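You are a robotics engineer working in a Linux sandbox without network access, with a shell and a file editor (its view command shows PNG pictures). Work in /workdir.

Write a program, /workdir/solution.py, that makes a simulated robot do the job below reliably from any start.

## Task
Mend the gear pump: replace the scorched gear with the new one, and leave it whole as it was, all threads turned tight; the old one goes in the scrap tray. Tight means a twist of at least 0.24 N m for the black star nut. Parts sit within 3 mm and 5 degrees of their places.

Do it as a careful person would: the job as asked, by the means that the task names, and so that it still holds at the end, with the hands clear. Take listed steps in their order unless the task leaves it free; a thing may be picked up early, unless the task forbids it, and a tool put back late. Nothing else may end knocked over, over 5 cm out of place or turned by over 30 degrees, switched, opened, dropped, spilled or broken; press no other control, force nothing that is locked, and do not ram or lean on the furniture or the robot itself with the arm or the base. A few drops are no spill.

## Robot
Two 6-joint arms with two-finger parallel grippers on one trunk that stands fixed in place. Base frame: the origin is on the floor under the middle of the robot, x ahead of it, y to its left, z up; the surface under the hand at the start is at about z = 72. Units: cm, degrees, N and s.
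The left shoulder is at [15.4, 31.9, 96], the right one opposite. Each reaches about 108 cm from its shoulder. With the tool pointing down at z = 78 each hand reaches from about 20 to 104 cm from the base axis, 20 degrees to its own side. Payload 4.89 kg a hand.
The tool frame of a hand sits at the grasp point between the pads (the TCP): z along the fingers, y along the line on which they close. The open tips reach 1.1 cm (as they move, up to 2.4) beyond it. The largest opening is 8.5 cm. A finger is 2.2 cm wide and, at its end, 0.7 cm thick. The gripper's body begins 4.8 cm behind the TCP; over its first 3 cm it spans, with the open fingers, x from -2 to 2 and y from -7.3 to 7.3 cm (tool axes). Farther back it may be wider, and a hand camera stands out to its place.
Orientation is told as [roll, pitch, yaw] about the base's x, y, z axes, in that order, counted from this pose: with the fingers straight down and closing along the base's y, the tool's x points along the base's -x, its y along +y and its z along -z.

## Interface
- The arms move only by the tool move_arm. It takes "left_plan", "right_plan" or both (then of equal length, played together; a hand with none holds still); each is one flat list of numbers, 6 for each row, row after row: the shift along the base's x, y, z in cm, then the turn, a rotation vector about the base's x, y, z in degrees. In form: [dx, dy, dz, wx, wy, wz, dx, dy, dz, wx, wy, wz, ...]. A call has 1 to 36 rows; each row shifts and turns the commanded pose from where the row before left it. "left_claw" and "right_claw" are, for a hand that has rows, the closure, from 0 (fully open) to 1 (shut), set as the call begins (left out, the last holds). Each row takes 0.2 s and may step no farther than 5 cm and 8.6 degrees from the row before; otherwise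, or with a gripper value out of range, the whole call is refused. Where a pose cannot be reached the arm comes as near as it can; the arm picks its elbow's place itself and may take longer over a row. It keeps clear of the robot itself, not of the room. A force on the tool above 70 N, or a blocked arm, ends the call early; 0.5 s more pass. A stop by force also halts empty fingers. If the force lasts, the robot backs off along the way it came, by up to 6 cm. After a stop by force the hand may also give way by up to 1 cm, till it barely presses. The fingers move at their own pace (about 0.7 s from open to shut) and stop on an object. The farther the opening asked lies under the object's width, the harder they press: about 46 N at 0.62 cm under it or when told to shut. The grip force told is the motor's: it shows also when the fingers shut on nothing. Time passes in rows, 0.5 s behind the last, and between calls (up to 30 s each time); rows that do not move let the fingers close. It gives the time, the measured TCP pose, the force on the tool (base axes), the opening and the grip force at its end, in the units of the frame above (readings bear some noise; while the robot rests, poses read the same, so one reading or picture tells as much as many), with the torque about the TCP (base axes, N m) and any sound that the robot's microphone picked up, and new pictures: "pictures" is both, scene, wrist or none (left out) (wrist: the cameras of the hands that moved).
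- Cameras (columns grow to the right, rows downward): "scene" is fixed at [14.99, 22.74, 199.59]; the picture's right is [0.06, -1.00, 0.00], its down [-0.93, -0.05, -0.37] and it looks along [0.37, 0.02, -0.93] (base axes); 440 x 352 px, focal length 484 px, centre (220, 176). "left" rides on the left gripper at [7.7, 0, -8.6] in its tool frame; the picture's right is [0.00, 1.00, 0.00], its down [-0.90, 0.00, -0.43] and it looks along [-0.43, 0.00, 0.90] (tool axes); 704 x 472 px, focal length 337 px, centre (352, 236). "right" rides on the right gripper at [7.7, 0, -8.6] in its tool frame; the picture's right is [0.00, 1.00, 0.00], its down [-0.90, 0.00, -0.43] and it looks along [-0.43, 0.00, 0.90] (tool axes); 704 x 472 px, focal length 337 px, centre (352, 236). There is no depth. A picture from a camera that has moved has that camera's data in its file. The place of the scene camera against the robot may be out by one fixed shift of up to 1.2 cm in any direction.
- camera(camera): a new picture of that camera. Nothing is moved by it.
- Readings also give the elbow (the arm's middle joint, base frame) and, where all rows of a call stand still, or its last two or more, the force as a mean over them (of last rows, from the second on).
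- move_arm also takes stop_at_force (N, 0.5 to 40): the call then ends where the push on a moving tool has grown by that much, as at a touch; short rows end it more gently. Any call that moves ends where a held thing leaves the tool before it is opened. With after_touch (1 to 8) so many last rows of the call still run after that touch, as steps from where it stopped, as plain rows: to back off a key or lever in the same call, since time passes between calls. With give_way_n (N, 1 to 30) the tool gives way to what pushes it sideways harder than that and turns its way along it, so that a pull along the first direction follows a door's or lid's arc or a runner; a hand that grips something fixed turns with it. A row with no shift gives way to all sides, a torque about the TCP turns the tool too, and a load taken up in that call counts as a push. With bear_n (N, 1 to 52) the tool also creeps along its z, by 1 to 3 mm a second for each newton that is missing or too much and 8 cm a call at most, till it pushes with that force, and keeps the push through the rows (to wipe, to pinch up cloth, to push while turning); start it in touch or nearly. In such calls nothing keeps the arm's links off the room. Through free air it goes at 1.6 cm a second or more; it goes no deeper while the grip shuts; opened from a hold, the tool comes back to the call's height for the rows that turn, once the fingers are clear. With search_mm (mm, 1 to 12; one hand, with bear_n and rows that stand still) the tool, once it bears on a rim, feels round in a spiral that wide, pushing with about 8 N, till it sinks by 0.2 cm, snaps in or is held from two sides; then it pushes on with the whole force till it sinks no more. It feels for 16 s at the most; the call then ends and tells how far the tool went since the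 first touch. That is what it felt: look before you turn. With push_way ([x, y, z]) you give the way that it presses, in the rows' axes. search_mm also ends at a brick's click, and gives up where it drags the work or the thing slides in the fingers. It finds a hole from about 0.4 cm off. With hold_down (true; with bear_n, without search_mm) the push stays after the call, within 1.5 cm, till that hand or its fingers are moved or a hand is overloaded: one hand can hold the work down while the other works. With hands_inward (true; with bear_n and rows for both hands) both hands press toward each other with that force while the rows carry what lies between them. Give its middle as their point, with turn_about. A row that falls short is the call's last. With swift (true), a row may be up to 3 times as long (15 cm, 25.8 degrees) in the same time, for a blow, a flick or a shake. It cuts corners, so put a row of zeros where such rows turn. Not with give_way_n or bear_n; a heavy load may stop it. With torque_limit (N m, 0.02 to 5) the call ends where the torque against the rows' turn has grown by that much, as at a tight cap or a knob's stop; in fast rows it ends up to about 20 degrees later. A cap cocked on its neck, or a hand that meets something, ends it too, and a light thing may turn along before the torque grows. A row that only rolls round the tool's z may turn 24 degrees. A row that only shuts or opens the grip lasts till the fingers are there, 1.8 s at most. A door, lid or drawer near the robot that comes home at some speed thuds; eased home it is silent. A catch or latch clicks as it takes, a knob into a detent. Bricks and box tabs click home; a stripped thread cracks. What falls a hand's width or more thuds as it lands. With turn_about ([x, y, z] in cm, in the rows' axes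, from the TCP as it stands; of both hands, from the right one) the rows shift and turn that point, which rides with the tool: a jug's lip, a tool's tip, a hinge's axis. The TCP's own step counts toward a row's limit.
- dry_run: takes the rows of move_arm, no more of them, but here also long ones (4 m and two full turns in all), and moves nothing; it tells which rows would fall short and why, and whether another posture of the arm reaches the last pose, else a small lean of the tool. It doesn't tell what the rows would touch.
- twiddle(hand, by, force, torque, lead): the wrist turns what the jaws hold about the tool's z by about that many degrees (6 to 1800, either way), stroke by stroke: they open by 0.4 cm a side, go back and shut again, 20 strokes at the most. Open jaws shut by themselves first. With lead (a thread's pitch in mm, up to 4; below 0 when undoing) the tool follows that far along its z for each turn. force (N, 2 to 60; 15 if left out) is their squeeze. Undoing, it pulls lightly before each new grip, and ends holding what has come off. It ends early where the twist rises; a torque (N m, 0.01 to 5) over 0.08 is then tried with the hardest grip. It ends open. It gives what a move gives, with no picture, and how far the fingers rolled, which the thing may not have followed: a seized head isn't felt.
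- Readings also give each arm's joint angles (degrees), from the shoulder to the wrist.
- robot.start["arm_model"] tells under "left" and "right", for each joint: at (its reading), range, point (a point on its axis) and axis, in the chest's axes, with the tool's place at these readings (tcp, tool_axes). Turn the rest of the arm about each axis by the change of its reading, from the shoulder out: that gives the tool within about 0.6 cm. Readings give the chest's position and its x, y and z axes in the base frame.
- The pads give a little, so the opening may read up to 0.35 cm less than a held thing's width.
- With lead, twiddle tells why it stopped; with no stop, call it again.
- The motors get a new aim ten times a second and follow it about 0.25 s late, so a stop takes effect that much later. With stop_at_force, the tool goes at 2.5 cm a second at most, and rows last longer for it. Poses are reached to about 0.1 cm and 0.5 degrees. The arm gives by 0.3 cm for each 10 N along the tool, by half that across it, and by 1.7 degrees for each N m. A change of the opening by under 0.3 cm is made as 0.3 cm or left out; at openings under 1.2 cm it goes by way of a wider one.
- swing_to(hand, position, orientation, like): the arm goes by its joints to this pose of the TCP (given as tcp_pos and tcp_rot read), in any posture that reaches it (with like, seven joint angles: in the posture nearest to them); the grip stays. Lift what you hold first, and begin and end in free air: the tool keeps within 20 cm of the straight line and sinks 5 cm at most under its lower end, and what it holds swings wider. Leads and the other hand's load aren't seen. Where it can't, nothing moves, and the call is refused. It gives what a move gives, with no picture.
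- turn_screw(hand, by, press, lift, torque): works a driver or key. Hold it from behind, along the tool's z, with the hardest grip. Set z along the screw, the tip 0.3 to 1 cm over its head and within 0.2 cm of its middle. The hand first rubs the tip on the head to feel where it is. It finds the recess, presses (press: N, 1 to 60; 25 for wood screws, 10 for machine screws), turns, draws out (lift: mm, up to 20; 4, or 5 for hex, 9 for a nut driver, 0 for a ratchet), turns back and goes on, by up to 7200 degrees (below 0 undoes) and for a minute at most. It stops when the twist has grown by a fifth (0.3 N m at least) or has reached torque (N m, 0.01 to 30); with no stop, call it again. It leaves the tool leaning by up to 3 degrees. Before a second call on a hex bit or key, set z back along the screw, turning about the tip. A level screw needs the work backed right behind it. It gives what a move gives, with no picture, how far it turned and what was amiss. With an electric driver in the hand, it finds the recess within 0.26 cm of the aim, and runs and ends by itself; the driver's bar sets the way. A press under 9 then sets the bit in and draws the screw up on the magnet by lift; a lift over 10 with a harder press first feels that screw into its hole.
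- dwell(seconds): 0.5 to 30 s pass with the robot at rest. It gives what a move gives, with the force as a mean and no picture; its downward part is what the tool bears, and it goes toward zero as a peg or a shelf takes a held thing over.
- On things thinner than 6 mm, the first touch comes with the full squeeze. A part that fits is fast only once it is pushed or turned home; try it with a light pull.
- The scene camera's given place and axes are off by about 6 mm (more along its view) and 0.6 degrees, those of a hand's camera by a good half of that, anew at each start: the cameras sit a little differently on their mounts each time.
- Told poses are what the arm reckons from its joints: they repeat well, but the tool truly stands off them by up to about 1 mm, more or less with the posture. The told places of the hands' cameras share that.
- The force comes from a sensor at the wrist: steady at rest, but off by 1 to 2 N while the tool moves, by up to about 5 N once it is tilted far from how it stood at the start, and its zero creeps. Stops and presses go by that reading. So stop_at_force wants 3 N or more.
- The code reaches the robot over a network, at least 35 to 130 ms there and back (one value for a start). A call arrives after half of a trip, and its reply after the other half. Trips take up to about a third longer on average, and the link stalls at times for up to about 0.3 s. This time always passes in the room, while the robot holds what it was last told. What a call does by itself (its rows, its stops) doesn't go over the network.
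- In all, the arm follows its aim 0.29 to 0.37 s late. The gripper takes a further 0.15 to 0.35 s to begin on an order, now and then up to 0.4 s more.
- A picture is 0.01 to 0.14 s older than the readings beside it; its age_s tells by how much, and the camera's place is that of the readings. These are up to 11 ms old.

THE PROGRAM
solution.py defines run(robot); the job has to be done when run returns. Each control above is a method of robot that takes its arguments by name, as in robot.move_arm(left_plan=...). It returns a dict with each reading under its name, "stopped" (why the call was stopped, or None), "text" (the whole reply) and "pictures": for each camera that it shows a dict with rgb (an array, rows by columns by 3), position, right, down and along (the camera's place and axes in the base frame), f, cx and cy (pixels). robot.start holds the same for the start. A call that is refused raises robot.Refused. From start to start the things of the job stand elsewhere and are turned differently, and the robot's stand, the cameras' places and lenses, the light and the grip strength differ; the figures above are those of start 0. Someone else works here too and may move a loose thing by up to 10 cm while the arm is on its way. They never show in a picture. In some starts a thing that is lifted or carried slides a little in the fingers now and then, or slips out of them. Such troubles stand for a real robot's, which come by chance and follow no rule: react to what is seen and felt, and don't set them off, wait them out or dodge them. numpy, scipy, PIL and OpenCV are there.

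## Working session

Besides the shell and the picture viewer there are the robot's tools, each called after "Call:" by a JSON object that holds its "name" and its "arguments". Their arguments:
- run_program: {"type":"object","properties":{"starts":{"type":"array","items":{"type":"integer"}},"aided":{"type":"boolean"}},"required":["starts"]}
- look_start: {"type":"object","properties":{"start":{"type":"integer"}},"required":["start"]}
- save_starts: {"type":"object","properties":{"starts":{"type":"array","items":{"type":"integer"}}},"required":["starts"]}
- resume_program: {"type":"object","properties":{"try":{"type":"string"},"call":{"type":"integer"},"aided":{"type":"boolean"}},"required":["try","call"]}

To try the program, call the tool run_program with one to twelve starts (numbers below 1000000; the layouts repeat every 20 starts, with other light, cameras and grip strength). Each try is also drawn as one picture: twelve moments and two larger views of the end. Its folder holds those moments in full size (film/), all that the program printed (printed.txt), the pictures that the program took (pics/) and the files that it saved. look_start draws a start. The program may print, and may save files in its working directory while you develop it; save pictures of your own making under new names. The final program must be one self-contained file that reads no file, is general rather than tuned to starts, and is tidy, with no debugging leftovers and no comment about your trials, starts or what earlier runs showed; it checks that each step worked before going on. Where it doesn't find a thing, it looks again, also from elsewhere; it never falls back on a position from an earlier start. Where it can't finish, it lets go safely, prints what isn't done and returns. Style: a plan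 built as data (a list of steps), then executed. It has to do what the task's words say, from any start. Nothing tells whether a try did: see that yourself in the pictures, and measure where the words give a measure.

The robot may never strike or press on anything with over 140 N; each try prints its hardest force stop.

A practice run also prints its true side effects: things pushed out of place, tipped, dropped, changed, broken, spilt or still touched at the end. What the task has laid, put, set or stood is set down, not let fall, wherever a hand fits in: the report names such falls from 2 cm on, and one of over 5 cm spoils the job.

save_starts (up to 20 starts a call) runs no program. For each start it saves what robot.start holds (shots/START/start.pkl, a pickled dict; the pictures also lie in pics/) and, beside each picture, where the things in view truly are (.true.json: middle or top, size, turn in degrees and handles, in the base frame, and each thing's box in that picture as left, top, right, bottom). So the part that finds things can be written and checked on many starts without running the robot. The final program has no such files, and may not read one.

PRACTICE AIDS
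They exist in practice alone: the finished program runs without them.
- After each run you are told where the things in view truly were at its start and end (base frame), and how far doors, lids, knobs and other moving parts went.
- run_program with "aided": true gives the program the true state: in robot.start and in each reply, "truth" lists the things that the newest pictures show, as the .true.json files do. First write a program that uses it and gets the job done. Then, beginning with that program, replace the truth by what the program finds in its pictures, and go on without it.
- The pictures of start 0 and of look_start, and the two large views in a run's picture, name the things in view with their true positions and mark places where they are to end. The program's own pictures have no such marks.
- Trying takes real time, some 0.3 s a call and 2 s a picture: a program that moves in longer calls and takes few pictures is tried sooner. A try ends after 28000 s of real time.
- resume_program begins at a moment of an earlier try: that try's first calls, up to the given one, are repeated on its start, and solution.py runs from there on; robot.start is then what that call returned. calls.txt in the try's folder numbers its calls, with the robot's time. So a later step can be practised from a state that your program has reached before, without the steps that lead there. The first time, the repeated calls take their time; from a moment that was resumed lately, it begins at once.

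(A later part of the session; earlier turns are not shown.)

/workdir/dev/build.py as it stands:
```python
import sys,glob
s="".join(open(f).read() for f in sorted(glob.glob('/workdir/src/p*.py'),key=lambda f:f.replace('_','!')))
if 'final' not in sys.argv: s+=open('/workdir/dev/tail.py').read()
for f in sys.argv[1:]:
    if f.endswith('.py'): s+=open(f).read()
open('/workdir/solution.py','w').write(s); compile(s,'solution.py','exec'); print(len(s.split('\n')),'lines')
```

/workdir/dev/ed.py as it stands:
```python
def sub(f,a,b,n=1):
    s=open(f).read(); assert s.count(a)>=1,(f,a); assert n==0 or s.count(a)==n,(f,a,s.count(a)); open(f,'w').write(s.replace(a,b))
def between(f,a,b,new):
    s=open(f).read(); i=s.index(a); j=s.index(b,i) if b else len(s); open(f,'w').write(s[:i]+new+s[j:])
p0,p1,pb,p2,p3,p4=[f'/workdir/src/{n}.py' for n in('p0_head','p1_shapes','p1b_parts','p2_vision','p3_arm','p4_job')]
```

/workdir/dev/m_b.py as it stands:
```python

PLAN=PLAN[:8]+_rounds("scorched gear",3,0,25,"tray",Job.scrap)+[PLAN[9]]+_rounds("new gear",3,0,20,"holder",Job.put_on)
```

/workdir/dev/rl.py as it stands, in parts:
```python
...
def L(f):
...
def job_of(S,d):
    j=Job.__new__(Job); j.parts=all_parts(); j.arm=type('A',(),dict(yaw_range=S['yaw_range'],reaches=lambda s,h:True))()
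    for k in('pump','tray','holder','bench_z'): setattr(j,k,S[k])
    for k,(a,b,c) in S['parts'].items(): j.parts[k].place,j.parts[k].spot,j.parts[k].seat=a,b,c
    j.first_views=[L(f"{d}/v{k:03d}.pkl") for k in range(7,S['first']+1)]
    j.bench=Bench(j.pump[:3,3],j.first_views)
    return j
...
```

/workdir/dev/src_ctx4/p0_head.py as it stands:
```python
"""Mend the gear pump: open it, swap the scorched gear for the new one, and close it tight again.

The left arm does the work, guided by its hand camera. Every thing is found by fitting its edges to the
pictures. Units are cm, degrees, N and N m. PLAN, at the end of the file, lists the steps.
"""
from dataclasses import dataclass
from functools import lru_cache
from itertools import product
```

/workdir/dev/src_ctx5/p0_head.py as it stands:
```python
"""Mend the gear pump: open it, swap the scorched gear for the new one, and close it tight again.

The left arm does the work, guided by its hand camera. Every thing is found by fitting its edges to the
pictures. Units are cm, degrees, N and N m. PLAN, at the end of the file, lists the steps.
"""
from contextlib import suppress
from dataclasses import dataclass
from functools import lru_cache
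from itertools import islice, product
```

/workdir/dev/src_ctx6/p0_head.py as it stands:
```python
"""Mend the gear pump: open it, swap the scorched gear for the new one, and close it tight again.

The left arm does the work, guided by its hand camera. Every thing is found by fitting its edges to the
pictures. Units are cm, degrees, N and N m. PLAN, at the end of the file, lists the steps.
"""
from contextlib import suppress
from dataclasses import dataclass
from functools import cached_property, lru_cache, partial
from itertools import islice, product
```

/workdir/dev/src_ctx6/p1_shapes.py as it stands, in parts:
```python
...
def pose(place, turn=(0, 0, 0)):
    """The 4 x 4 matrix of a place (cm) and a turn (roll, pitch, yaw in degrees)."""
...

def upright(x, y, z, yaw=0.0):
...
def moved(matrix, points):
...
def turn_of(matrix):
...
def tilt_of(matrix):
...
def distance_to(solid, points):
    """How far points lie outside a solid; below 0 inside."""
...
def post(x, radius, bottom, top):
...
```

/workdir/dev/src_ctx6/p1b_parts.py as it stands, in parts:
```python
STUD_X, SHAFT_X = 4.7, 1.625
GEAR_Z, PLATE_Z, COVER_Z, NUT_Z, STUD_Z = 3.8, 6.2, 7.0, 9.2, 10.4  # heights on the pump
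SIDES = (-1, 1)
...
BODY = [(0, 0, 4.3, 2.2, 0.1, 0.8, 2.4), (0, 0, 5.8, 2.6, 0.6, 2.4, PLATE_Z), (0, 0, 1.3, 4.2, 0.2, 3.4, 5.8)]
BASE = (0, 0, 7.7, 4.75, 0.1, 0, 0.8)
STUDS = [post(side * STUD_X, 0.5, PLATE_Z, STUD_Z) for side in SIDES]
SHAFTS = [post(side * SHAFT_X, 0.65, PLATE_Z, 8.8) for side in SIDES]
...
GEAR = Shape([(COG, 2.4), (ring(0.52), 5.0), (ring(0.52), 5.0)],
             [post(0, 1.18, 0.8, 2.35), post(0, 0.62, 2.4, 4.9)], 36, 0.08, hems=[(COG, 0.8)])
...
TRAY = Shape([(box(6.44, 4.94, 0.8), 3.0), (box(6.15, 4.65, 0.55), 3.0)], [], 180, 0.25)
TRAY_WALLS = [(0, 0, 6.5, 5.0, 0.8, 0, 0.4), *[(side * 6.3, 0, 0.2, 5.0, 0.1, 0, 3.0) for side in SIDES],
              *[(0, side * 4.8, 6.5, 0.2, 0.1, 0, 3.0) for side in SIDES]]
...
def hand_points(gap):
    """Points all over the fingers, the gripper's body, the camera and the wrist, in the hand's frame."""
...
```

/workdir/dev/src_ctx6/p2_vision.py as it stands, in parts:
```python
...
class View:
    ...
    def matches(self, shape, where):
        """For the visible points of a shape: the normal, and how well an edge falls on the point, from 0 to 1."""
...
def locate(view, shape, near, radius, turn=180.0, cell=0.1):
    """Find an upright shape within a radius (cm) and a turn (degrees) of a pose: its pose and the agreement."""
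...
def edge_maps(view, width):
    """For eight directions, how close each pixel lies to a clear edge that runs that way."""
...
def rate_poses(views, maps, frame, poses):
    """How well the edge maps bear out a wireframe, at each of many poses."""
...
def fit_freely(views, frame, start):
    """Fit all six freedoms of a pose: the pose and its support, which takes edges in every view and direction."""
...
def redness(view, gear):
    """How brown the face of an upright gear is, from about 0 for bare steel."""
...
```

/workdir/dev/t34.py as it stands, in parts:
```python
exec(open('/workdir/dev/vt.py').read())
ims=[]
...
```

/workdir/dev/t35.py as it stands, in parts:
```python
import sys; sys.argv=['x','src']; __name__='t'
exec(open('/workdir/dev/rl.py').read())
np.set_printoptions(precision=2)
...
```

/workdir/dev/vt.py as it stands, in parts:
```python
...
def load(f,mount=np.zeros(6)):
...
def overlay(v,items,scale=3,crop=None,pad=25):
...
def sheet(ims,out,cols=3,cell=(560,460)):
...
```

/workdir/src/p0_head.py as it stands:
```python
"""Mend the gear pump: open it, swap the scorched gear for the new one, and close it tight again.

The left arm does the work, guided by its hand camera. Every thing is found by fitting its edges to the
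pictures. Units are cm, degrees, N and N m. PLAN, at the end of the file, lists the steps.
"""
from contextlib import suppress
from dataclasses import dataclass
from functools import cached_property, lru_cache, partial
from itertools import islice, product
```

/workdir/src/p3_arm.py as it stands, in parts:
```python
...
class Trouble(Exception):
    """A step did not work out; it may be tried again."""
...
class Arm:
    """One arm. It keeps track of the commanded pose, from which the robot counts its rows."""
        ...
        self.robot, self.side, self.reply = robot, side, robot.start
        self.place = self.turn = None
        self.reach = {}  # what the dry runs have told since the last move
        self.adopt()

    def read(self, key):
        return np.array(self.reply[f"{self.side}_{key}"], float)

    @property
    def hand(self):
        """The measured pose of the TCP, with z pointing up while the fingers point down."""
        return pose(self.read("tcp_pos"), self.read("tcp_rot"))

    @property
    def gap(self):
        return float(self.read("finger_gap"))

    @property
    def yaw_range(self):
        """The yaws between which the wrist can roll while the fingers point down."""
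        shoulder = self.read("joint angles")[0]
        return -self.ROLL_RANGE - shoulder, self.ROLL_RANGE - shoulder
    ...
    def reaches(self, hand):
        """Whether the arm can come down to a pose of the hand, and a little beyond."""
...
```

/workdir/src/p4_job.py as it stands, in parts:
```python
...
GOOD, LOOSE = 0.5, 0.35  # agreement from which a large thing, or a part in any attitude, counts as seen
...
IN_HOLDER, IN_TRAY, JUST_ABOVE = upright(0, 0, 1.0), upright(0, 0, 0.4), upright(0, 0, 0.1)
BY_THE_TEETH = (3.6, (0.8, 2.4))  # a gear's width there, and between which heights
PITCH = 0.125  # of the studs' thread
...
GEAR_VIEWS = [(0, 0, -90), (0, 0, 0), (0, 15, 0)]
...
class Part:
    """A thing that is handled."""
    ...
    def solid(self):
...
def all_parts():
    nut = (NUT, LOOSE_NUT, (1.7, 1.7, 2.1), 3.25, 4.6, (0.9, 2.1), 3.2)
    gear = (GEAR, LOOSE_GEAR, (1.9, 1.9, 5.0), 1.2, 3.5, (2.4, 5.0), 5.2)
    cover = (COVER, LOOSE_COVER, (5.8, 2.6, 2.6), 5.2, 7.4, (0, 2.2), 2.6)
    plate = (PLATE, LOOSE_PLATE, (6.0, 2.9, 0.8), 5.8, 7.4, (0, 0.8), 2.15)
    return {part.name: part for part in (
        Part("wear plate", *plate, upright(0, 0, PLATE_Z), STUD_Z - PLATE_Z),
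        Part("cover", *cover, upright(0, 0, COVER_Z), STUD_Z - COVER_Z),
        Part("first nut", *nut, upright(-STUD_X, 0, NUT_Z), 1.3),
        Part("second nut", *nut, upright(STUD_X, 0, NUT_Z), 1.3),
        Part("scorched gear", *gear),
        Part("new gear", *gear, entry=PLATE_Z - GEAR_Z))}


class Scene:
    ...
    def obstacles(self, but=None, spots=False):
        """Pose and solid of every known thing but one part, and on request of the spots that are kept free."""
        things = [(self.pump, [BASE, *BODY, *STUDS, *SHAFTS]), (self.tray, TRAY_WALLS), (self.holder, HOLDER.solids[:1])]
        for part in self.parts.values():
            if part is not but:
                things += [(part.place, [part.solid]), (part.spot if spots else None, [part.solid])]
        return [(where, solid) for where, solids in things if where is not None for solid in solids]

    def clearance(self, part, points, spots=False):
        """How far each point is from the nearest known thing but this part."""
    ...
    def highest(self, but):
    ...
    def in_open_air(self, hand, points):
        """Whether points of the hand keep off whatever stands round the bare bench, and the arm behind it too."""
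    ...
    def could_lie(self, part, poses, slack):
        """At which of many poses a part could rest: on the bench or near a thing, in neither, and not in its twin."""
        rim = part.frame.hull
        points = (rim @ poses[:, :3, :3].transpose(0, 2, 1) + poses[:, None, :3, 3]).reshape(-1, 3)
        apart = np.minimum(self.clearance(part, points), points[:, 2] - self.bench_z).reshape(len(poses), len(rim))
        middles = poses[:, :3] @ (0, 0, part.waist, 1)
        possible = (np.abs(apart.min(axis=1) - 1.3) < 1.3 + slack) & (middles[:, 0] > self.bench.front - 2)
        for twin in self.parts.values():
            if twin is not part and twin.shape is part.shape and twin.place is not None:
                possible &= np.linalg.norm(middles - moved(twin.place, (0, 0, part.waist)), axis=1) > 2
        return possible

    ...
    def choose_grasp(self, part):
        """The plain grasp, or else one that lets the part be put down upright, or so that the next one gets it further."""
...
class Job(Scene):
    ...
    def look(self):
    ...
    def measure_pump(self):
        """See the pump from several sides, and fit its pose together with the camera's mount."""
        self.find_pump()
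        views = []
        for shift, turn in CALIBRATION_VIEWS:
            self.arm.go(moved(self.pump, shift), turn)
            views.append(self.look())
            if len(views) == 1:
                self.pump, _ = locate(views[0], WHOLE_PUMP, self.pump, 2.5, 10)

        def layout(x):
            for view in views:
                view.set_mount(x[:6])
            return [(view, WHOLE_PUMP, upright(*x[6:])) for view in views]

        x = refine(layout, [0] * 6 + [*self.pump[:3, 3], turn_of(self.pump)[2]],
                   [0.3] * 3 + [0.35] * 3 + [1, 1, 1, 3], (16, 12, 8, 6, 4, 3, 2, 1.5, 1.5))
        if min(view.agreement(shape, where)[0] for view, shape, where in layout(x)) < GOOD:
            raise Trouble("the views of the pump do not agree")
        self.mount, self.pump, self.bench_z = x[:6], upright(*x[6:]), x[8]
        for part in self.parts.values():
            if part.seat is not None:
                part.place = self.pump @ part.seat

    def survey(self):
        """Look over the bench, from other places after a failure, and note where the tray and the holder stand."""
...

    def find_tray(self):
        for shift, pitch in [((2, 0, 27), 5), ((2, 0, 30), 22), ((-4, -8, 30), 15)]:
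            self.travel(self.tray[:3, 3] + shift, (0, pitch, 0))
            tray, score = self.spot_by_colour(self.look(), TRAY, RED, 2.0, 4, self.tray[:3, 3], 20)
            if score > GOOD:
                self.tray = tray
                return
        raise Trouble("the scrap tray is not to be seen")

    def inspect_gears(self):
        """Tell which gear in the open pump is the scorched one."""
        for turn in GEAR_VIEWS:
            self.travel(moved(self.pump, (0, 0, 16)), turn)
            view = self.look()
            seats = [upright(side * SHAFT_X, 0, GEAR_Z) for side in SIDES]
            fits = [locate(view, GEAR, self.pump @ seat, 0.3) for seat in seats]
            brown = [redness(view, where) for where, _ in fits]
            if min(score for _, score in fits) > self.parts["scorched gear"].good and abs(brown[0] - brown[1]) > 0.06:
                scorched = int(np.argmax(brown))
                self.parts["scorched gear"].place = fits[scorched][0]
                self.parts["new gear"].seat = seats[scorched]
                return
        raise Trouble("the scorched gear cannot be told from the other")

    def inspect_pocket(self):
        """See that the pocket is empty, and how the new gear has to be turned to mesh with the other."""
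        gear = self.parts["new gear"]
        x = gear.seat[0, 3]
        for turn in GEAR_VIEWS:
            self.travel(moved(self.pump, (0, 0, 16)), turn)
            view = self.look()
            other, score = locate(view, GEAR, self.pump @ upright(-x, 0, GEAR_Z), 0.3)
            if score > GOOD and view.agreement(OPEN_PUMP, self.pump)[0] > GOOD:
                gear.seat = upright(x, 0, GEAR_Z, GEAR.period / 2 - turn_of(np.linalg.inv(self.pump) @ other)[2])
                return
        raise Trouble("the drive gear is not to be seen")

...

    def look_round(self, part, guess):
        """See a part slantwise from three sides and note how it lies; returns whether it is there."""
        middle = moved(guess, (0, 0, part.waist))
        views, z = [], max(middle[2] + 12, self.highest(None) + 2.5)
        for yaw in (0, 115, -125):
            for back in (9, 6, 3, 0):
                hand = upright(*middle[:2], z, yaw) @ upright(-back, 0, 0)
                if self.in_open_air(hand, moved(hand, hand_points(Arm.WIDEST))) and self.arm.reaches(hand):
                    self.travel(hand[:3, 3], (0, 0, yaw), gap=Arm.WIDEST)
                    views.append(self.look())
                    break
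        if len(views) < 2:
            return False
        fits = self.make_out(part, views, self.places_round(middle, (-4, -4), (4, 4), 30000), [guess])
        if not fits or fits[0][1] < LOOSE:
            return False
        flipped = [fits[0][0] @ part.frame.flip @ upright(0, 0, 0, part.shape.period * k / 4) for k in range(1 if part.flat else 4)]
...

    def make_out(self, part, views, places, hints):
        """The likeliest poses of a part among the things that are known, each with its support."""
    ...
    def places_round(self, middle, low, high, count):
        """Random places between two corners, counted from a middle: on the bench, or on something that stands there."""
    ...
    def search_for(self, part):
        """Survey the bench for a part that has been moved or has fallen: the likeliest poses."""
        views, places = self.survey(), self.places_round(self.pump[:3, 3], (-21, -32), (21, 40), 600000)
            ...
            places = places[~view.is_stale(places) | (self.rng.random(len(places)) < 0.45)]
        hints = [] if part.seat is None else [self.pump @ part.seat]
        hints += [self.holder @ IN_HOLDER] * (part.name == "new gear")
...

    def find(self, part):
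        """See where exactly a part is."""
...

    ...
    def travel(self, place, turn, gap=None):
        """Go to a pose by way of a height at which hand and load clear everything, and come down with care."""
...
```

View /workdir/view/m1.png

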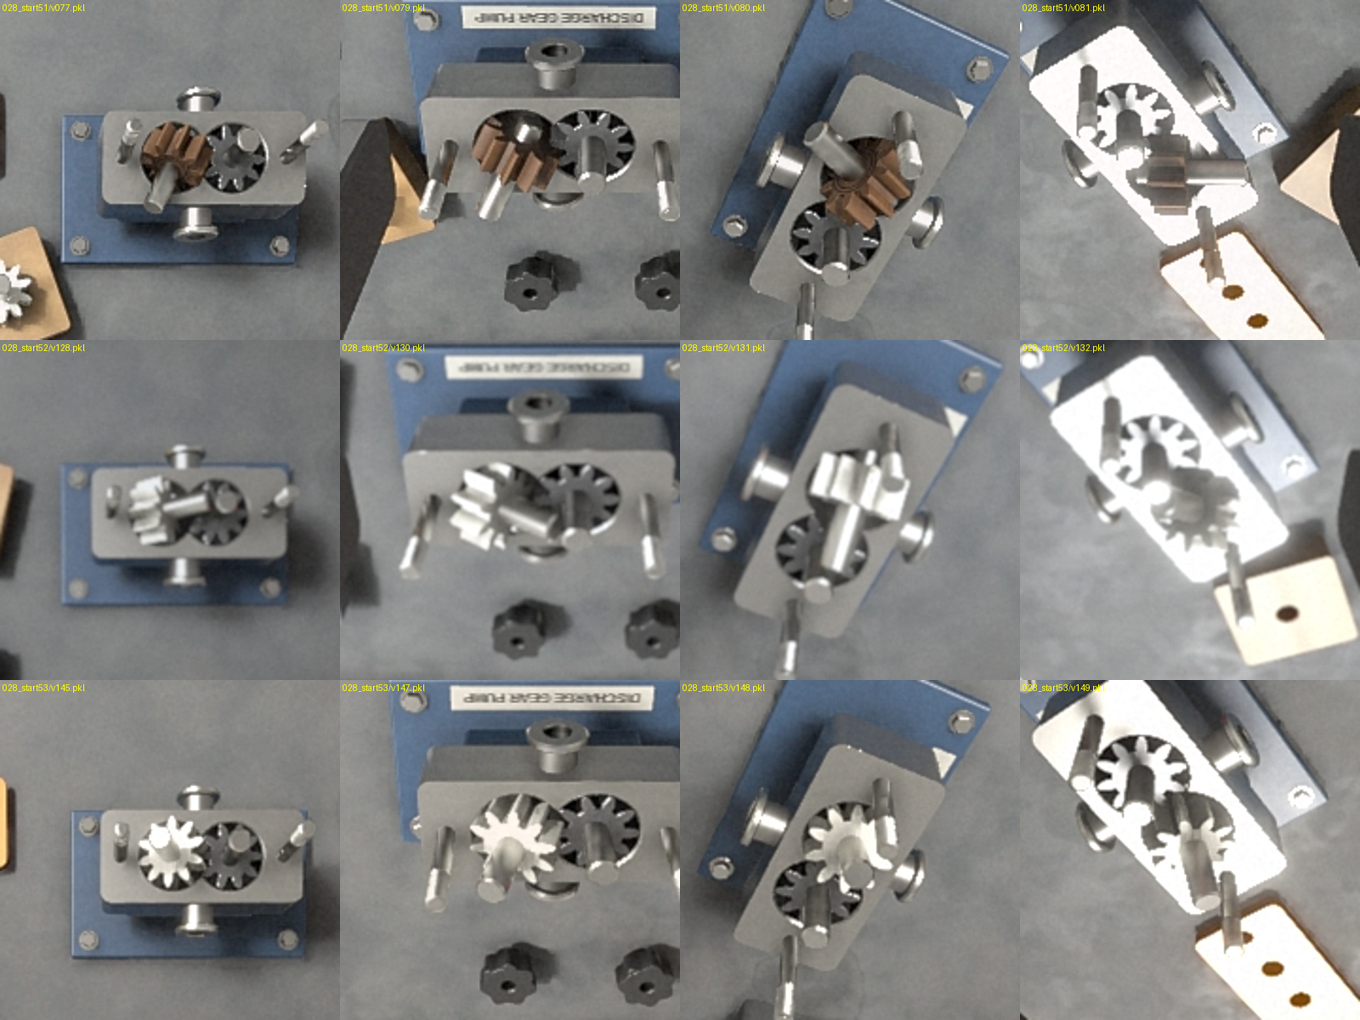

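```bash
cd /workdir; cat > /tmp/e.py <<'EOF'
exec(open('/workdir/dev/ed.py').read())
# gears as parts with their real solids
sub(p4,'''    @property
    def level(self):''','''    @property
    def solids(self):
        return GEAR_SOLIDS if self.shape is GEAR else [self.solid]

    @property
    def level(self):''')
sub(pb,'''TRAY_WALLS = ''','''GEAR_SOLIDS = [post(0, 1.9, 0.8, 2.4), post(0, 0.62, 0, 5.0)]
SOCKET = post(0, 2.2, -0.2, 2.5)  # the room that a gear leaves empty where it has stood
TRAY_WALLS = ''')
sub(p4,'''        Part("scorched gear", *gear),''','''        Part("drive gear", *gear),
        Part("scorched gear", *gear),''')
sub(p4,'[BASE, *BODY, *STUDS, *SHAFTS]), (self.tray','[BASE, *BODY, *STUDS]), (self.tray')
sub(p4,'things += [(part.place, [part.solid]), (part.spot','things += [(part.place, part.solids), (part.spot')
sub(p4,'''        apart = np.minimum(self.clearance(part, points), points[:, 2] - self.bench_z).reshape(len(poses), len(rim))
        middles = poses[:, :3] @ (0, 0, part.waist, 1)
        possible = (np.abs(apart.min(axis=1) - 1.3) < 1.3 + slack) & (middles[:, 0] > self.bench.front - 2)
''','''        apart = np.minimum(self.clearance(part, points), points[:, 2] - self.bench_z)
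        for socket in (self.pump @ part.seat, self.holder @ IN_HOLDER) if part.shape is GEAR else ():
            apart[distance_to(SOCKET, moved(np.linalg.inv(socket), points)) < 0] = 0
        nearest, middles = apart.reshape(len(poses), len(rim)).min(axis=1), poses[:, :3] @ (0, 0, part.waist, 1)
        possible = (np.abs(nearest - 1.3) < 1.3 + slack) & (middles[:, 0] > self.bench.front - 2)
''')
sub(p4,'''            if part.seat is not None:
                part.place = self.pump @ part.seat
''','''            if part.seat is not None:
                part.place = self.pump @ part.seat
        self.parts["drive gear"].place, self.parts["scorched gear"].place = (self.pump @ seat for seat in GEAR_SEATS)
''')
sub(p4,'''BY_THE_TEETH = ''','''GEAR_SEATS = [upright(side * SHAFT_X, 0, GEAR_Z) for side in SIDES]
BY_THE_TEETH = ''')
between(p4,'    def inspect_gears(self):','    def inspect_pocket(self):','''    def inspect_gears(self):
        """Tell which gear in the open pump is the scorched one."""
        drive, scorched, new = (self.parts[f"{kind} gear"] for kind in ("drive", "scorched", "new"))
        for turn in GEAR_VIEWS:
            self.travel(moved(self.pump, (0, 0, 16)), turn)
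            view = self.look()
            places, scores = zip(*[locate(view, GEAR, self.pump @ seat, 0.3) for seat in GEAR_SEATS])
            brown = [redness(view, place) for place in places]
            if min(scores) > scorched.good and abs(brown[0] - brown[1]) > 0.06:
                drive.place, scorched.place = (places[k] for k in np.argsort(brown))
                scorched.seat = new.seat = GEAR_SEATS[np.argmax(brown)]
                return
        raise Trouble("the scorched gear cannot be told from the other")

''')
between(p4,'    def look_round(self, part, guess):','        if not fits or fits[0][1] < LOOSE','''    def look_round(self, part, guess):
        """See a part slantwise from three sides and note how it lies; returns whether it is there."""
        middle = moved(guess, (0, 0, part.waist))
        views, z = [], max(middle[2] + 12, self.highest(None) + 2.5)
        for yaw in (0, 115, -125):
            for aside, back in product((0, 3, -3, 6, -6, 9, -9), (9, 6, 3, 0)):
                hand = upright(*middle[:2], z, yaw) @ upright(-back, aside, 0)
                if self.in_open_air(hand, moved(hand, hand_points(Arm.WIDEST))) and self.arm.reaches(hand):
                    self.travel(hand[:3, 3], (0, 0, yaw), gap=Arm.WIDEST)
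                    views.append(self.look())
                    break
        if len(views) < 2:
            return False
        close = (*middle[:2], moved(guess, part.frame.hull)[:, 2].min() + 0.5) + self.rng.normal(size=(15000, 3)) * (2, 2, 0.8)
        fits = self.make_out(part, views, np.vstack([self.places_round(middle, (-5, -5), (5, 5), 30000), close]), [guess])
''')
between(p4,'        hints = [] if part.seat is None','    def find(self, part):','''        hints = [self.pump @ part.seat, *{"new gear": [self.holder @ IN_HOLDER],
                                          "scorched gear": [self.tray @ IN_TRAY]}.get(part.name, [])]
        return [found for found, score in self.make_out(part, views, places, hints) if score > LOOSE - 0.13] + hints

''')
sub(p4,'"""Survey the bench for a part that has been moved or has fallen: the likeliest poses."""','"""Survey the bench for a part that has been moved or has fallen: the likeliest poses, then its usual ones."""')
between(p4,'    def find_tray(self):','            tray, score','''    def find_tray(self):
        for shift, turn in [((0, 0, 17), self.arm.turn), ((2, 0, 27), (0, 5, 0)), ((-4, -8, 30), (0, 15, 0))]:
            self.travel(self.tray[:3, 3] + shift, turn)
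''')
EOF
python /tmp/e.py; python - <<'EOF'
s=open('/workdir/dev/rl.py').read()
s=s.replace("    j.first_views=[L","    if 'drive gear' not in S['parts']:\n        j.parts['drive gear'].place=j.pump@GEAR_SEATS[0]; j.parts['scorched gear'].seat=GEAR_SEATS[1]\n        if j.parts['new gear'].seat is None: j.parts['new gear'].seat=GEAR_SEATS[1]; j.parts['scorched gear'].place=j.pump@GEAR_SEATS[1]\n        elif j.parts['new gear'].seat[0,3]<0: j.parts['drive gear'].place=j.pump@GEAR_SEATS[1]; j.parts['scorched gear'].seat=GEAR_SEATS[0]\n    j.first_views=[L")
open('/workdir/dev/rl.py','w').write(s)
EOF
cat > /tmp/t1.py <<'EOF'
import sys; sys.argv=['x','src']; __name__='t'
exec(open('/workdir/dev/rl.py').read())
for d,snap,pics,name in [('028_start51','s07',(79,80,81),'scorched gear'),('028_start52','s15',(130,131,132),'new gear'),('028_start53','s14',(147,148,149),'new gear')]:
  d='/workdir/runs/'+d; S=pickle.load(open(f'{d}/{snap}.pk','rb'))
  for seed in (0,1):
    j=job_of(S,d); j.rng=np.random.default_rng(seed); V=[L(f'{d}/v{p:03d}.pkl') for p in pics]; it=iter(V); part=j.parts[name]
    old=j.in_open_air; j.in_open_air=lambda *a:True; j.travel=lambda *a,**k:0; j.look=lambda:next(it); R={}
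    _l=globals().setdefault('_l0',locate_loose)
    def locate_loose(*a): R['r']=_l(*a); return R['r']
    t=time.time(); ok=j.look_round(part,j.pump@part.seat); j.in_open_air=old
    T=[t for v in V for t in v.truth if t['name']==name and 'centre' in t][0]
    print(d[-11:],ok,[(round(float(np.linalg.norm(moved(a,(0,0,2.5))-T['centre'])),2),round(tilt_of(a)),round(b,2)) for a,b in R['r']],T['tilt'],f"{time.time()-t:.0f}s",flush=True)
    if ok and seed==0:
        t=time.time(); g=j.choose_grasp(part); print('   grasp',g and (g.hand[:3,3]-j.pump[:3,3],turn_of(g.hand),g.width,g.opening,tilt_of(g.rest)),f"{time.time()-t:.0f}s")
EOF
python /tmp/t1.py
```

```text
028_start51 True [(0.14, 80, 0.45), (1.02, 5, 0.16)] 79 18s
   grasp (array([ 3.1, -3.1,  9.2]), array([  0.,  20., -26.]), 1.2, 2.1, np.float64(31.99999999999999)) 10s
028_start51 True [(0.14, 80, 0.45), (1.02, 5, 0.16)] 79 19s
028_start52 False [(1.29, 56, 0.2), (0.59, 4, 0.17), (6.62, 59, 0.11), (7.31, 6, 0.07)] 56 20s
028_start52 False [(1.02, 60, 0.18), (0.59, 4, 0.17), (7.21, 98, 0.12), (6.16, 21, 0.08)] 56 23s
028_start53 True [(0.07, 18, 0.59), (0.96, 7, 0.22), (9.59, 101, 0.18)] 18 25s
   grasp (array([ 0.1, -2.4,  9.9]), array([  0. ,  18.4, -84.2]), 1.2, 3.0, np.float64(0.0)) 64s
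028_start53 True [(0.07, 19, 0.59), (0.96, 7, 0.22), (6.12, 60, 0.1)] 18 23s
```

```bash
cd /workdir; cat > /tmp/t2.py <<'EOF'
import sys; sys.argv=['x','src']; __name__='t'
exec(open('/workdir/dev/vt.py').read())
exec(open('/workdir/dev/rl.py').read().replace('def L(','def L2('))
d='/workdir/runs/028_start52'; S=pickle.load(open(f'{d}/s15.pk','rb')); j=job_of(S,d); part=j.parts['new gear']
V=[L(f'{d}/v{p:03d}.pkl') for p in (130,131,132)]
for view in V: view.screens[1:] = [([solid], where) for where, solid in j.obstacles(part) if solid[6] - solid[5] > 1]
T=[t for v in V for t in v.truth if t['name']=='new gear'][0]; print(T)
best=[]
for az in range(60,121,10):
  for ph in range(0,36,9):
    P=upright(*T['centre'],az)@pose((0,0,0),(0,56,0))@upright(0,0,-2.5,ph)
    f,s=fit_freely(V,part.frame,P); best.append((s,az,ph,f))
best.sort(key=lambda b:-b[0])
for s,az,ph,f in best[:4]: print(round(s,2),az,ph,tilt_of(f),np.linalg.norm(moved(f,(0,0,2.5))-T['centre']),j.could_lie(part,f[None],.4))
f=best[0][3]
for v in V:
    n,m=v.matches(part.frame,f); print(len(m),m.mean())
for w in (13,9,5,3): print(w,[rate_poses([v],[edge_maps(v,w)],part.frame,f[None]) for v in V])
sheet([overlay(v,[(part.frame,f)],5,pad=80) for v in V],'m1.png',3,(450,420))
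EOF
python /tmp/t2.py
```

```text
{'name': 'new gear', 'centre': [49.5, 18.8, 78.8], 'size': [3.8, 3.7, 5.0], 'yaw': -137.0, 'tilt': 56, 'foot_top_z': [75.3, 82.4]}
0.4 90 9 57.208499366597906 0.158460918830978 [False]
0.4 80 18 57.220792676781365 0.16434156160029875 [False]
0.39 90 0 57.459788827308415 0.15125977347645744 [False]
0.39 100 27 57.932403161760014 0.15702106126800058 [False]
278 0.4134347281561461
236 0.5362296187280119
259 0.2421817150577091
13 [array([0.4]), array([0.4]), array([0.3])]
9 [array([0.4]), array([0.5]), array([0.3])]
5 [array([0.4]), array([0.5]), array([0.2])]
3 [array([0.4]), array([0.5]), array([0.2])]
```

View /workdir/view/m1.png

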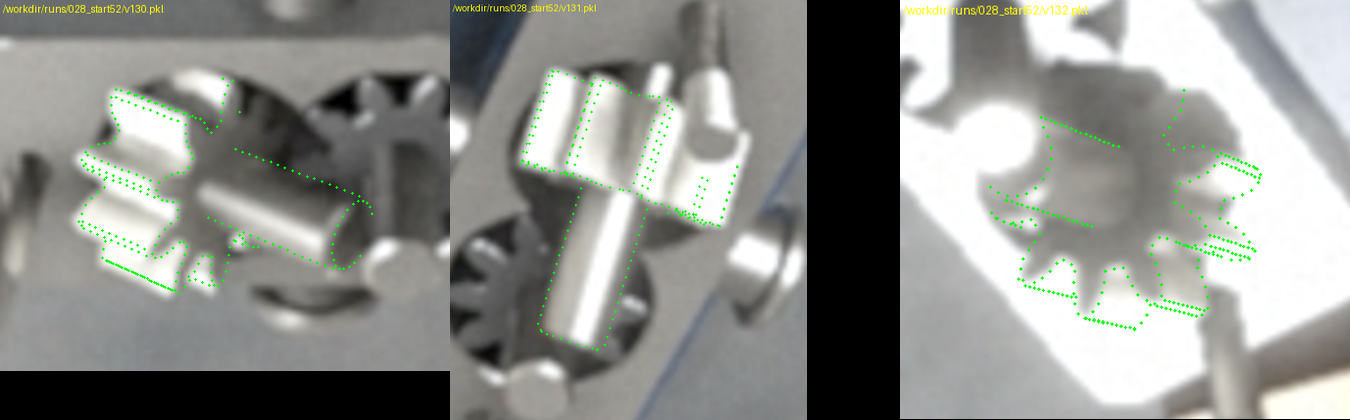

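```bash
cd /workdir; cat > /tmp/e.py <<'EOF'
exec(open('/workdir/dev/ed.py').read())
sub(p4,'poses[:, :3] @ (0, 0, part.waist, 1)','poses[:, :3] @ (*part.frame.middle, 1)')
sub(p4,'moved(twin.place, (0, 0, part.waist)), axis=1) > 2','moved(twin.place, twin.frame.middle), axis=1) > 2')
EOF
python /tmp/e.py; sed -i "s/for d,snap,pics,name in \[.*/for d,snap,pics,name in [('028_start52','s15',(130,131,132),'new gear')]:/; s/for seed in (0,1)/for seed in (0,1,2)/" /tmp/t1.py; python /tmp/t1.py
```

```text
028_start52 True [(0.16, 57, 0.4), (0.59, 4, 0.17), (6.74, 62, 0.13)] 56 22s
   grasp (array([-0.1, -0.3,  9.7]), array([  0.,  -0., -86.]), 1.2, 3.0, np.float64(31.999999999999975)) 11s
028_start52 True [(0.16, 57, 0.41), (0.59, 4, 0.17), (6.42, 75, 0.13), (7.1, 84, 0.11)] 56 24s
028_start52 True [(0.16, 57, 0.41), (0.59, 4, 0.17), (7.22, 108, 0.17)] 56 22s
```

```bash
cd /workdir; python dev/build.py dev/mara.py dev/m_b.py
```

```text
1735 lines
```

Call:
{"name": "run_program", "arguments": {"starts": [50,51,52,54,55,56], "aided": true}}

```text
start 50: the program ran to its end; ended at 890 s after 384 calls; force stops 0; side effects: gp worn was dropped, not set down; picture: runs/029_start50/film.png
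truly, at the start (base frame, cm): new gear middle [71.9, 19.3, 75.5], turned -95.0 degrees; bronze wear plate middle [59.5, 25.0, 78.6], turned -90.0 degrees; gear pump cover middle [59.5, 25.0, 80.3], turned -90.0 degrees; black star nut middle [59.5, 29.7, 82.3], turned -90.0 degrees; black star nut middle [59.5, 20.3, 82.3], turned -90.0 degrees; scrap top [70.0, 47.0, 72.4], turned -90.0 degrees; thin blue hose middle [59.2, -17.7, 72.4]; thin blue hose middle [48.5, -17.7, 72.4]; wooden gear holder middle [71.9, 19.3, 72.9], turned -95.0 degrees; thin blue hose middle [69.9, -17.7, 72.4]; blue hose coupler middle [56.9, -28.2, 72.8], turned -127.0 degrees; blue hose coupler middle [50.8, -28.2, 72.8], turned -146.0 degrees; blue hose coupler middle [61.5, -28.2, 72.8], turned -146.0 degrees; blue hose coupler middle [46.2, -28.2, 72.8], turned -127.0 degrees
truly, at the end (base frame, cm): steel drive gear middle [59.5, 26.6, 78.3], turned -90.0 degrees; new gear middle [71.9, 19.3, 75.5], turned -95.0 degrees; bronze wear plate middle [55.5, 7.1, 72.4], turned -90.0 degrees; gear pump cover middle [53.5, 45.1, 73.3], turned -90.0 degrees; black star nut middle [73.5, 31.0, 73.0], turned -171.0 degrees; black star nut middle [65.5, 11.0, 73.0], turned -160.0 degrees; scorched gear middle [77.1, 22.1, 73.6], turned 46.0 degrees; gear pump leaflet middle [90.7, 20.7, 85.3], turned -85.0 degrees; wooden gear holder middle [71.9, 19.3, 72.9], turned -95.0 degrees; scrap tray middle [70.0, 47.0, 73.5], turned -90.0 degrees
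Trouble with the step to r scorched gear: the fingers cannot get at the scorched gear.
Trouble with the step to r scorched gear: the fingers cannot get at the scorched gear.
Trouble with the step to r scorched gear: the fingers cannot get at the scorched gear.
Trouble with the step to r scorched gear: the fingers cannot get at the scorched gear.
Trouble with the step to r scorched gear: the fingers cannot get at the scorched gear.
Trouble with the step to r scorched gear: the fingers cannot get at the scorched gear.
Trouble with the step to r scorched gear: the fingers cannot get at the scorched gear.
Trouble with the step to r scorched gear: the fingers cannot get at the scorched gear.
Not done: r scorched gear; d; r scorched gear; d; r scorched gear; inspect the empty pocket; d; r new gear; d; r new gear; d; r new gear.

start 51: the program ran to its end; ended at 1042 s after 607 calls; force stops 0; side effects: gp worn was dropped, not set down; picture: runs/029_start51/film.png
truly, at the start (base frame, cm): new gear middle [61.6, 13.4, 75.5], turned -70.0 degrees; bronze wear plate middle [54.5, 25.0, 78.6], turned -90.0 degrees; gear pump cover middle [54.5, 25.0, 80.3], turned -90.0 degrees; black star nut middle [54.5, 29.7, 82.3], turned -90.0 degrees; black star nut middle [54.5, 20.3, 82.3], turned -90.0 degrees; scrap top [65.0, 47.0, 72.4], turned -90.0 degrees; wooden gear holder middle [61.6, 13.4, 72.9], turned -70.0 degrees; thin blue hose middle [43.5, -17.7, 72.4]; thin blue hose middle [54.2, -17.7, 72.4]
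truly, at the end (base frame, cm): steel drive gear middle [54.5, 26.6, 78.3], turned -90.0 degrees; new gear middle [61.6, 13.4, 75.5], turned -70.0 degrees; bronze wear plate middle [50.6, 7.0, 72.4], turned -90.0 degrees; gear pump cover middle [48.5, 45.1, 73.3], turned -90.0 degrees; black star nut middle [68.6, 23.0, 73.0], turned -161.0 degrees; scorched gear middle [63.6, 46.7, 74.0], turned 91.0 degrees; scrap top [65.0, 46.9, 72.4], turned -89.0 degrees; scrap tray middle [65.0, 46.9, 73.5], turned -89.0 degrees; gear pump leaflet middle [85.1, 32.6, 85.3], turned -88.0 degrees; wooden gear holder middle [61.6, 13.4, 72.9], turned -70.0 degrees
Trouble with the step to r scorched gear: the fingers met something on their way to the scorched gear.
Trouble with the step to r scorched gear: the fingers met something on their way to the scorched gear.
Trouble with the step to r scorched gear: the fingers met something on their way to the scorched gear.
Trouble with the step to r scorched gear: the fingers met something on their way to the scorched gear.
Trouble with the step to r scorched gear: the fingers met something on their way to the scorched gear.
Trouble with the step to r scorched gear: the fingers met something on their way to the scorched gear.
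Trouble with the step to r scorched gear: the fingers met something on their way to the scorched gear.
Trouble with the step to r scorched gear: the fingers met something on their way to the scorched gear.
Not done: r scorched gear; d; r scorched gear; d; r scorched gear; inspect the empty pocket; d; r new gear; d; r new gear; d; r new gear.

start 52: the program ran to its end; ended at 2009 s after 873 calls; force stops 0; side effects: gp worn was dropped, not set down; picture: runs/029_start52/film.png
truly, at the start (base frame, cm): new gear middle [47.9, 4.9, 75.5], turned -104.0 degrees; bronze wear plate middle [49.5, 20.0, 78.6], turned -90.0 degrees; gear pump cover middle [49.5, 20.0, 80.3], turned -90.0 degrees; black star nut middle [49.5, 24.7, 82.3], turned -90.0 degrees; black star nut middle [49.5, 15.3, 82.3], turned -90.0 degrees; scrap top [60.0, 42.0, 72.4], turned -90.0 degrees; wooden gear holder middle [47.9, 4.9, 72.9], turned -104.0 degrees; scrap tray middle [60.0, 42.0, 73.5], turned -90.0 degrees; gear pump leaflet middle [79.2, 16.1, 85.3], turned -91.0 degrees; thin blue hose middle [49.2, -22.7, 72.4]; thin blue hose middle [38.5, -22.7, 72.4]; thin blue hose middle [59.9, -22.7, 72.4]
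truly, at the end (base frame, cm): steel drive gear middle [49.5, 21.7, 78.3], turned -92.0 degrees; new gear middle [49.5, 18.4, 78.3], turned 73.0 degrees; bronze wear plate middle [43.6, 42.0, 72.4], turned -90.0 degrees; gear pump cover middle [59.5, 2.1, 73.3], turned -90.0 degrees; black star nut middle [63.5, 26.0, 73.0], turned -167.0 degrees; black star nut middle [63.5, 18.0, 73.0], turned -156.0 degrees; scorched gear middle [59.6, 45.8, 74.0], turned -120.0 degrees; scrap top [59.7, 41.6, 72.4], turned -90.0 degrees; wooden gear holder middle [47.9, 4.9, 72.9], turned -104.0 degrees; scrap tray middle [59.7, 41.6, 73.5], turned -90.0 degrees; gear pump leaflet middle [79.2, 16.1, 85.3], turned -91.0 degrees; thin blue hose middle [49.2, -22.7, 72.4]; blue hose coupler middle [36.2, -33.2, 72.8], turned -127.0 degrees; thin blue hose middle [59.9, -22.7, 72.4]; thin blue hose middle [38.5, -22.7, 72.4]
Trouble with the step to take off the wear plate: a move was stopped (stopped in row 18 (left hand): the held thing left the tool; the commanded pose is now the measured one).
The pump is mended.

start 54: the program ran to its end; ended at 2054 s after 889 calls; force stops 0; side effects: none; picture: runs/029_start54/film.png
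truly, at the start (base frame, cm): new gear middle [48.5, -0.5, 75.5], turned -119.0 degrees; bronze wear plate middle [39.5, 15.0, 78.6], turned -90.0 degrees; gear pump cover middle [39.5, 15.0, 80.3], turned -90.0 degrees; black star nut middle [39.5, 19.7, 82.3], turned -90.0 degrees; black star nut middle [39.5, 10.3, 82.3], turned -90.0 degrees; scrap top [50.0, 37.0, 72.4], turned -90.0 degrees; gear pump leaflet middle [68.8, 11.4, 85.3], turned -93.0 degrees; wooden gear holder middle [48.5, -0.5, 72.9], turned -119.0 degrees; scrap tray middle [50.0, 37.0, 73.5], turned -90.0 degrees
truly, at the end (base frame, cm): steel drive gear middle [39.5, 16.7, 78.3], turned -90.0 degrees; new gear middle [39.5, 13.4, 78.3], turned 143.0 degrees; bronze wear plate middle [35.5, -3.0, 72.4], turned -90.0 degrees; black star nut middle [53.5, 21.0, 73.0], turned -157.0 degrees; black star nut middle [53.5, 13.0, 73.0], turned -145.0 degrees; wooden gear holder middle [49.0, -0.6, 72.9], turned -123.0 degrees; gear pump leaflet middle [68.8, 11.4, 85.3], turned -93.0 degrees; scrap tray middle [50.0, 37.1, 73.5], turned -90.0 degrees; blue hose coupler middle [30.8, -38.2, 72.8], turned -146.0 degrees; blue hose coupler middle [26.2, -38.2, 72.8], turned -127.0 degrees; blue hose coupler middle [36.9, -38.2, 72.8], turned -127.0 degrees; blue hose coupler middle [41.5, -38.2, 72.8], turned -146.0 degrees; thin blue hose middle [39.2, -27.7, 72.4]; hose chart middle [66.9, -60.0, 85.3], turned -90.0 degrees; blue hose coupler middle [47.6, -38.2, 72.8], turned -127.0 degrees; thin blue hose middle [49.9, -27.7, 72.4]
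The pump is mended.

start 55: the program ran to its end; ended at 2387 s after 1105 calls; force stops 0; side effects: gp worn was dropped, not set down; picture: runs/029_start55/film.png
truly, at the start (base frame, cm): new gear middle [57.3, -2.0, 75.5], turned -113.0 degrees; bronze wear plate middle [59.5, 15.0, 78.6], turned -90.0 degrees; gear pump cover middle [59.5, 15.0, 80.3], turned -90.0 degrees; black star nut middle [59.5, 19.7, 82.3], turned -90.0 degrees; black star nut middle [59.5, 10.3, 82.3], turned -90.0 degrees; scrap top [70.0, 37.0, 72.4], turned -90.0 degrees; wooden gear holder middle [57.3, -2.0, 72.9], turned -113.0 degrees; thin blue hose middle [59.2, -27.7, 72.4]; thin blue hose middle [48.5, -27.7, 72.4]; thin blue hose middle [69.9, -27.7, 72.4]; scrap tray middle [70.0, 37.0, 73.5], turned -90.0 degrees; gear pump leaflet middle [87.9, 20.2, 85.3], turned -92.0 degrees
truly, at the end (base frame, cm): steel drive gear middle [59.5, 16.7, 78.3], turned -92.0 degrees; new gear middle [59.5, 13.4, 78.3], turned -144.0 degrees; bronze wear plate middle [53.5, 37.1, 72.4], turned -90.0 degrees; gear pump cover middle [43.4, 33.0, 73.3], turned -90.0 degrees; black star nut middle [73.4, 21.0, 73.0], turned -161.0 degrees; black star nut middle [73.4, 13.0, 73.0], turned -153.0 degrees; wooden gear holder middle [56.9, -3.2, 72.9], turned -110.0 degrees; gear pump leaflet middle [87.9, 20.2, 85.3], turned -92.0 degrees; thin blue hose middle [59.2, -27.7, 72.4]; blue hose coupler middle [46.2, -38.2, 72.8], turned -127.0 degrees; thin blue hose middle [69.9, -27.7, 72.4]; thin blue hose middle [48.5, -27.7, 72.4]
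Trouble with the step to r new gear: a pose is out of reach.
Trouble with the step to r new gear: a pose is out of reach.
The pump is mended.

start 56: the program ran to its end; ended at 2895 s after 1384 calls; force stops 0; side effects: gp worn was dropped, not set down; gp new was dropped, not set down; picture: runs/029_start56/film.png
truly, at the start (base frame, cm): new gear middle [50.6, 9.2, 75.5], turned -73.0 degrees; bronze wear plate middle [39.5, 30.0, 78.6], turned -90.0 degrees; gear pump cover middle [39.5, 30.0, 80.3], turned -90.0 degrees; black star nut middle [39.5, 34.7, 82.3], turned -90.0 degrees; black star nut middle [39.5, 25.3, 82.3], turned -90.0 degrees; scrap top [50.0, 52.0, 72.4], turned -90.0 degrees; scrap tray middle [50.0, 52.0, 73.5], turned -90.0 degrees; wooden gear holder middle [50.6, 9.2, 72.9], turned -73.0 degrees; thin blue hose middle [49.9, -12.7, 72.4]; gear pump leaflet middle [71.3, 26.7, 85.3], turned -96.0 degrees; thin blue hose middle [39.2, -12.7, 72.4]
truly, at the end (base frame, cm): steel drive gear middle [39.5, 31.7, 78.3], turned -89.0 degrees; new gear middle [39.5, 28.4, 78.3], turned -36.0 degrees; bronze wear plate middle [35.5, 12.0, 72.4], turned -90.0 degrees; black star nut middle [53.4, 27.9, 73.0], turned -166.0 degrees; scorched gear middle [49.9, 52.5, 74.9], turned 160.0 degrees; scrap top [50.0, 52.3, 72.4], turned -91.0 degrees; wooden gear holder middle [50.7, 9.0, 72.9], turned -72.0 degrees; scrap tray middle [50.0, 52.3, 73.5], turned -91.0 degrees; gear pump leaflet middle [71.4, 26.7, 85.3], turned -96.0 degrees; thin blue hose middle [39.2, -12.7, 72.4]; thin blue hose middle [49.9, -12.7, 72.4]; thin blue hose middle [28.5, -12.7, 72.4]
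Trouble with the step to r scorched gear: a move was stopped (stopped in row 5 (left hand): the held thing left the tool; the commanded pose is now the measured one).
Trouble with the step to r scorched gear: a move was stopped (stopped in row 5 (left hand): the held thing left the tool; the commanded pose is now the measured one).
Trouble with the step to r scorched gear: a move was stopped (stopped in row 21 (left hand): the held thing left the tool; the commanded pose is now the measured one).
Trouble with the step to r scorched gear: a move was stopped (stopped in row 5 (left hand): the held thing left the tool; the commanded pose is now the measured one).
Trouble with the step to r new gear: the new gear is not between the fingers.
Trouble with the step to r new gear: the new gear is not in the hand.
The pump is mended.
```

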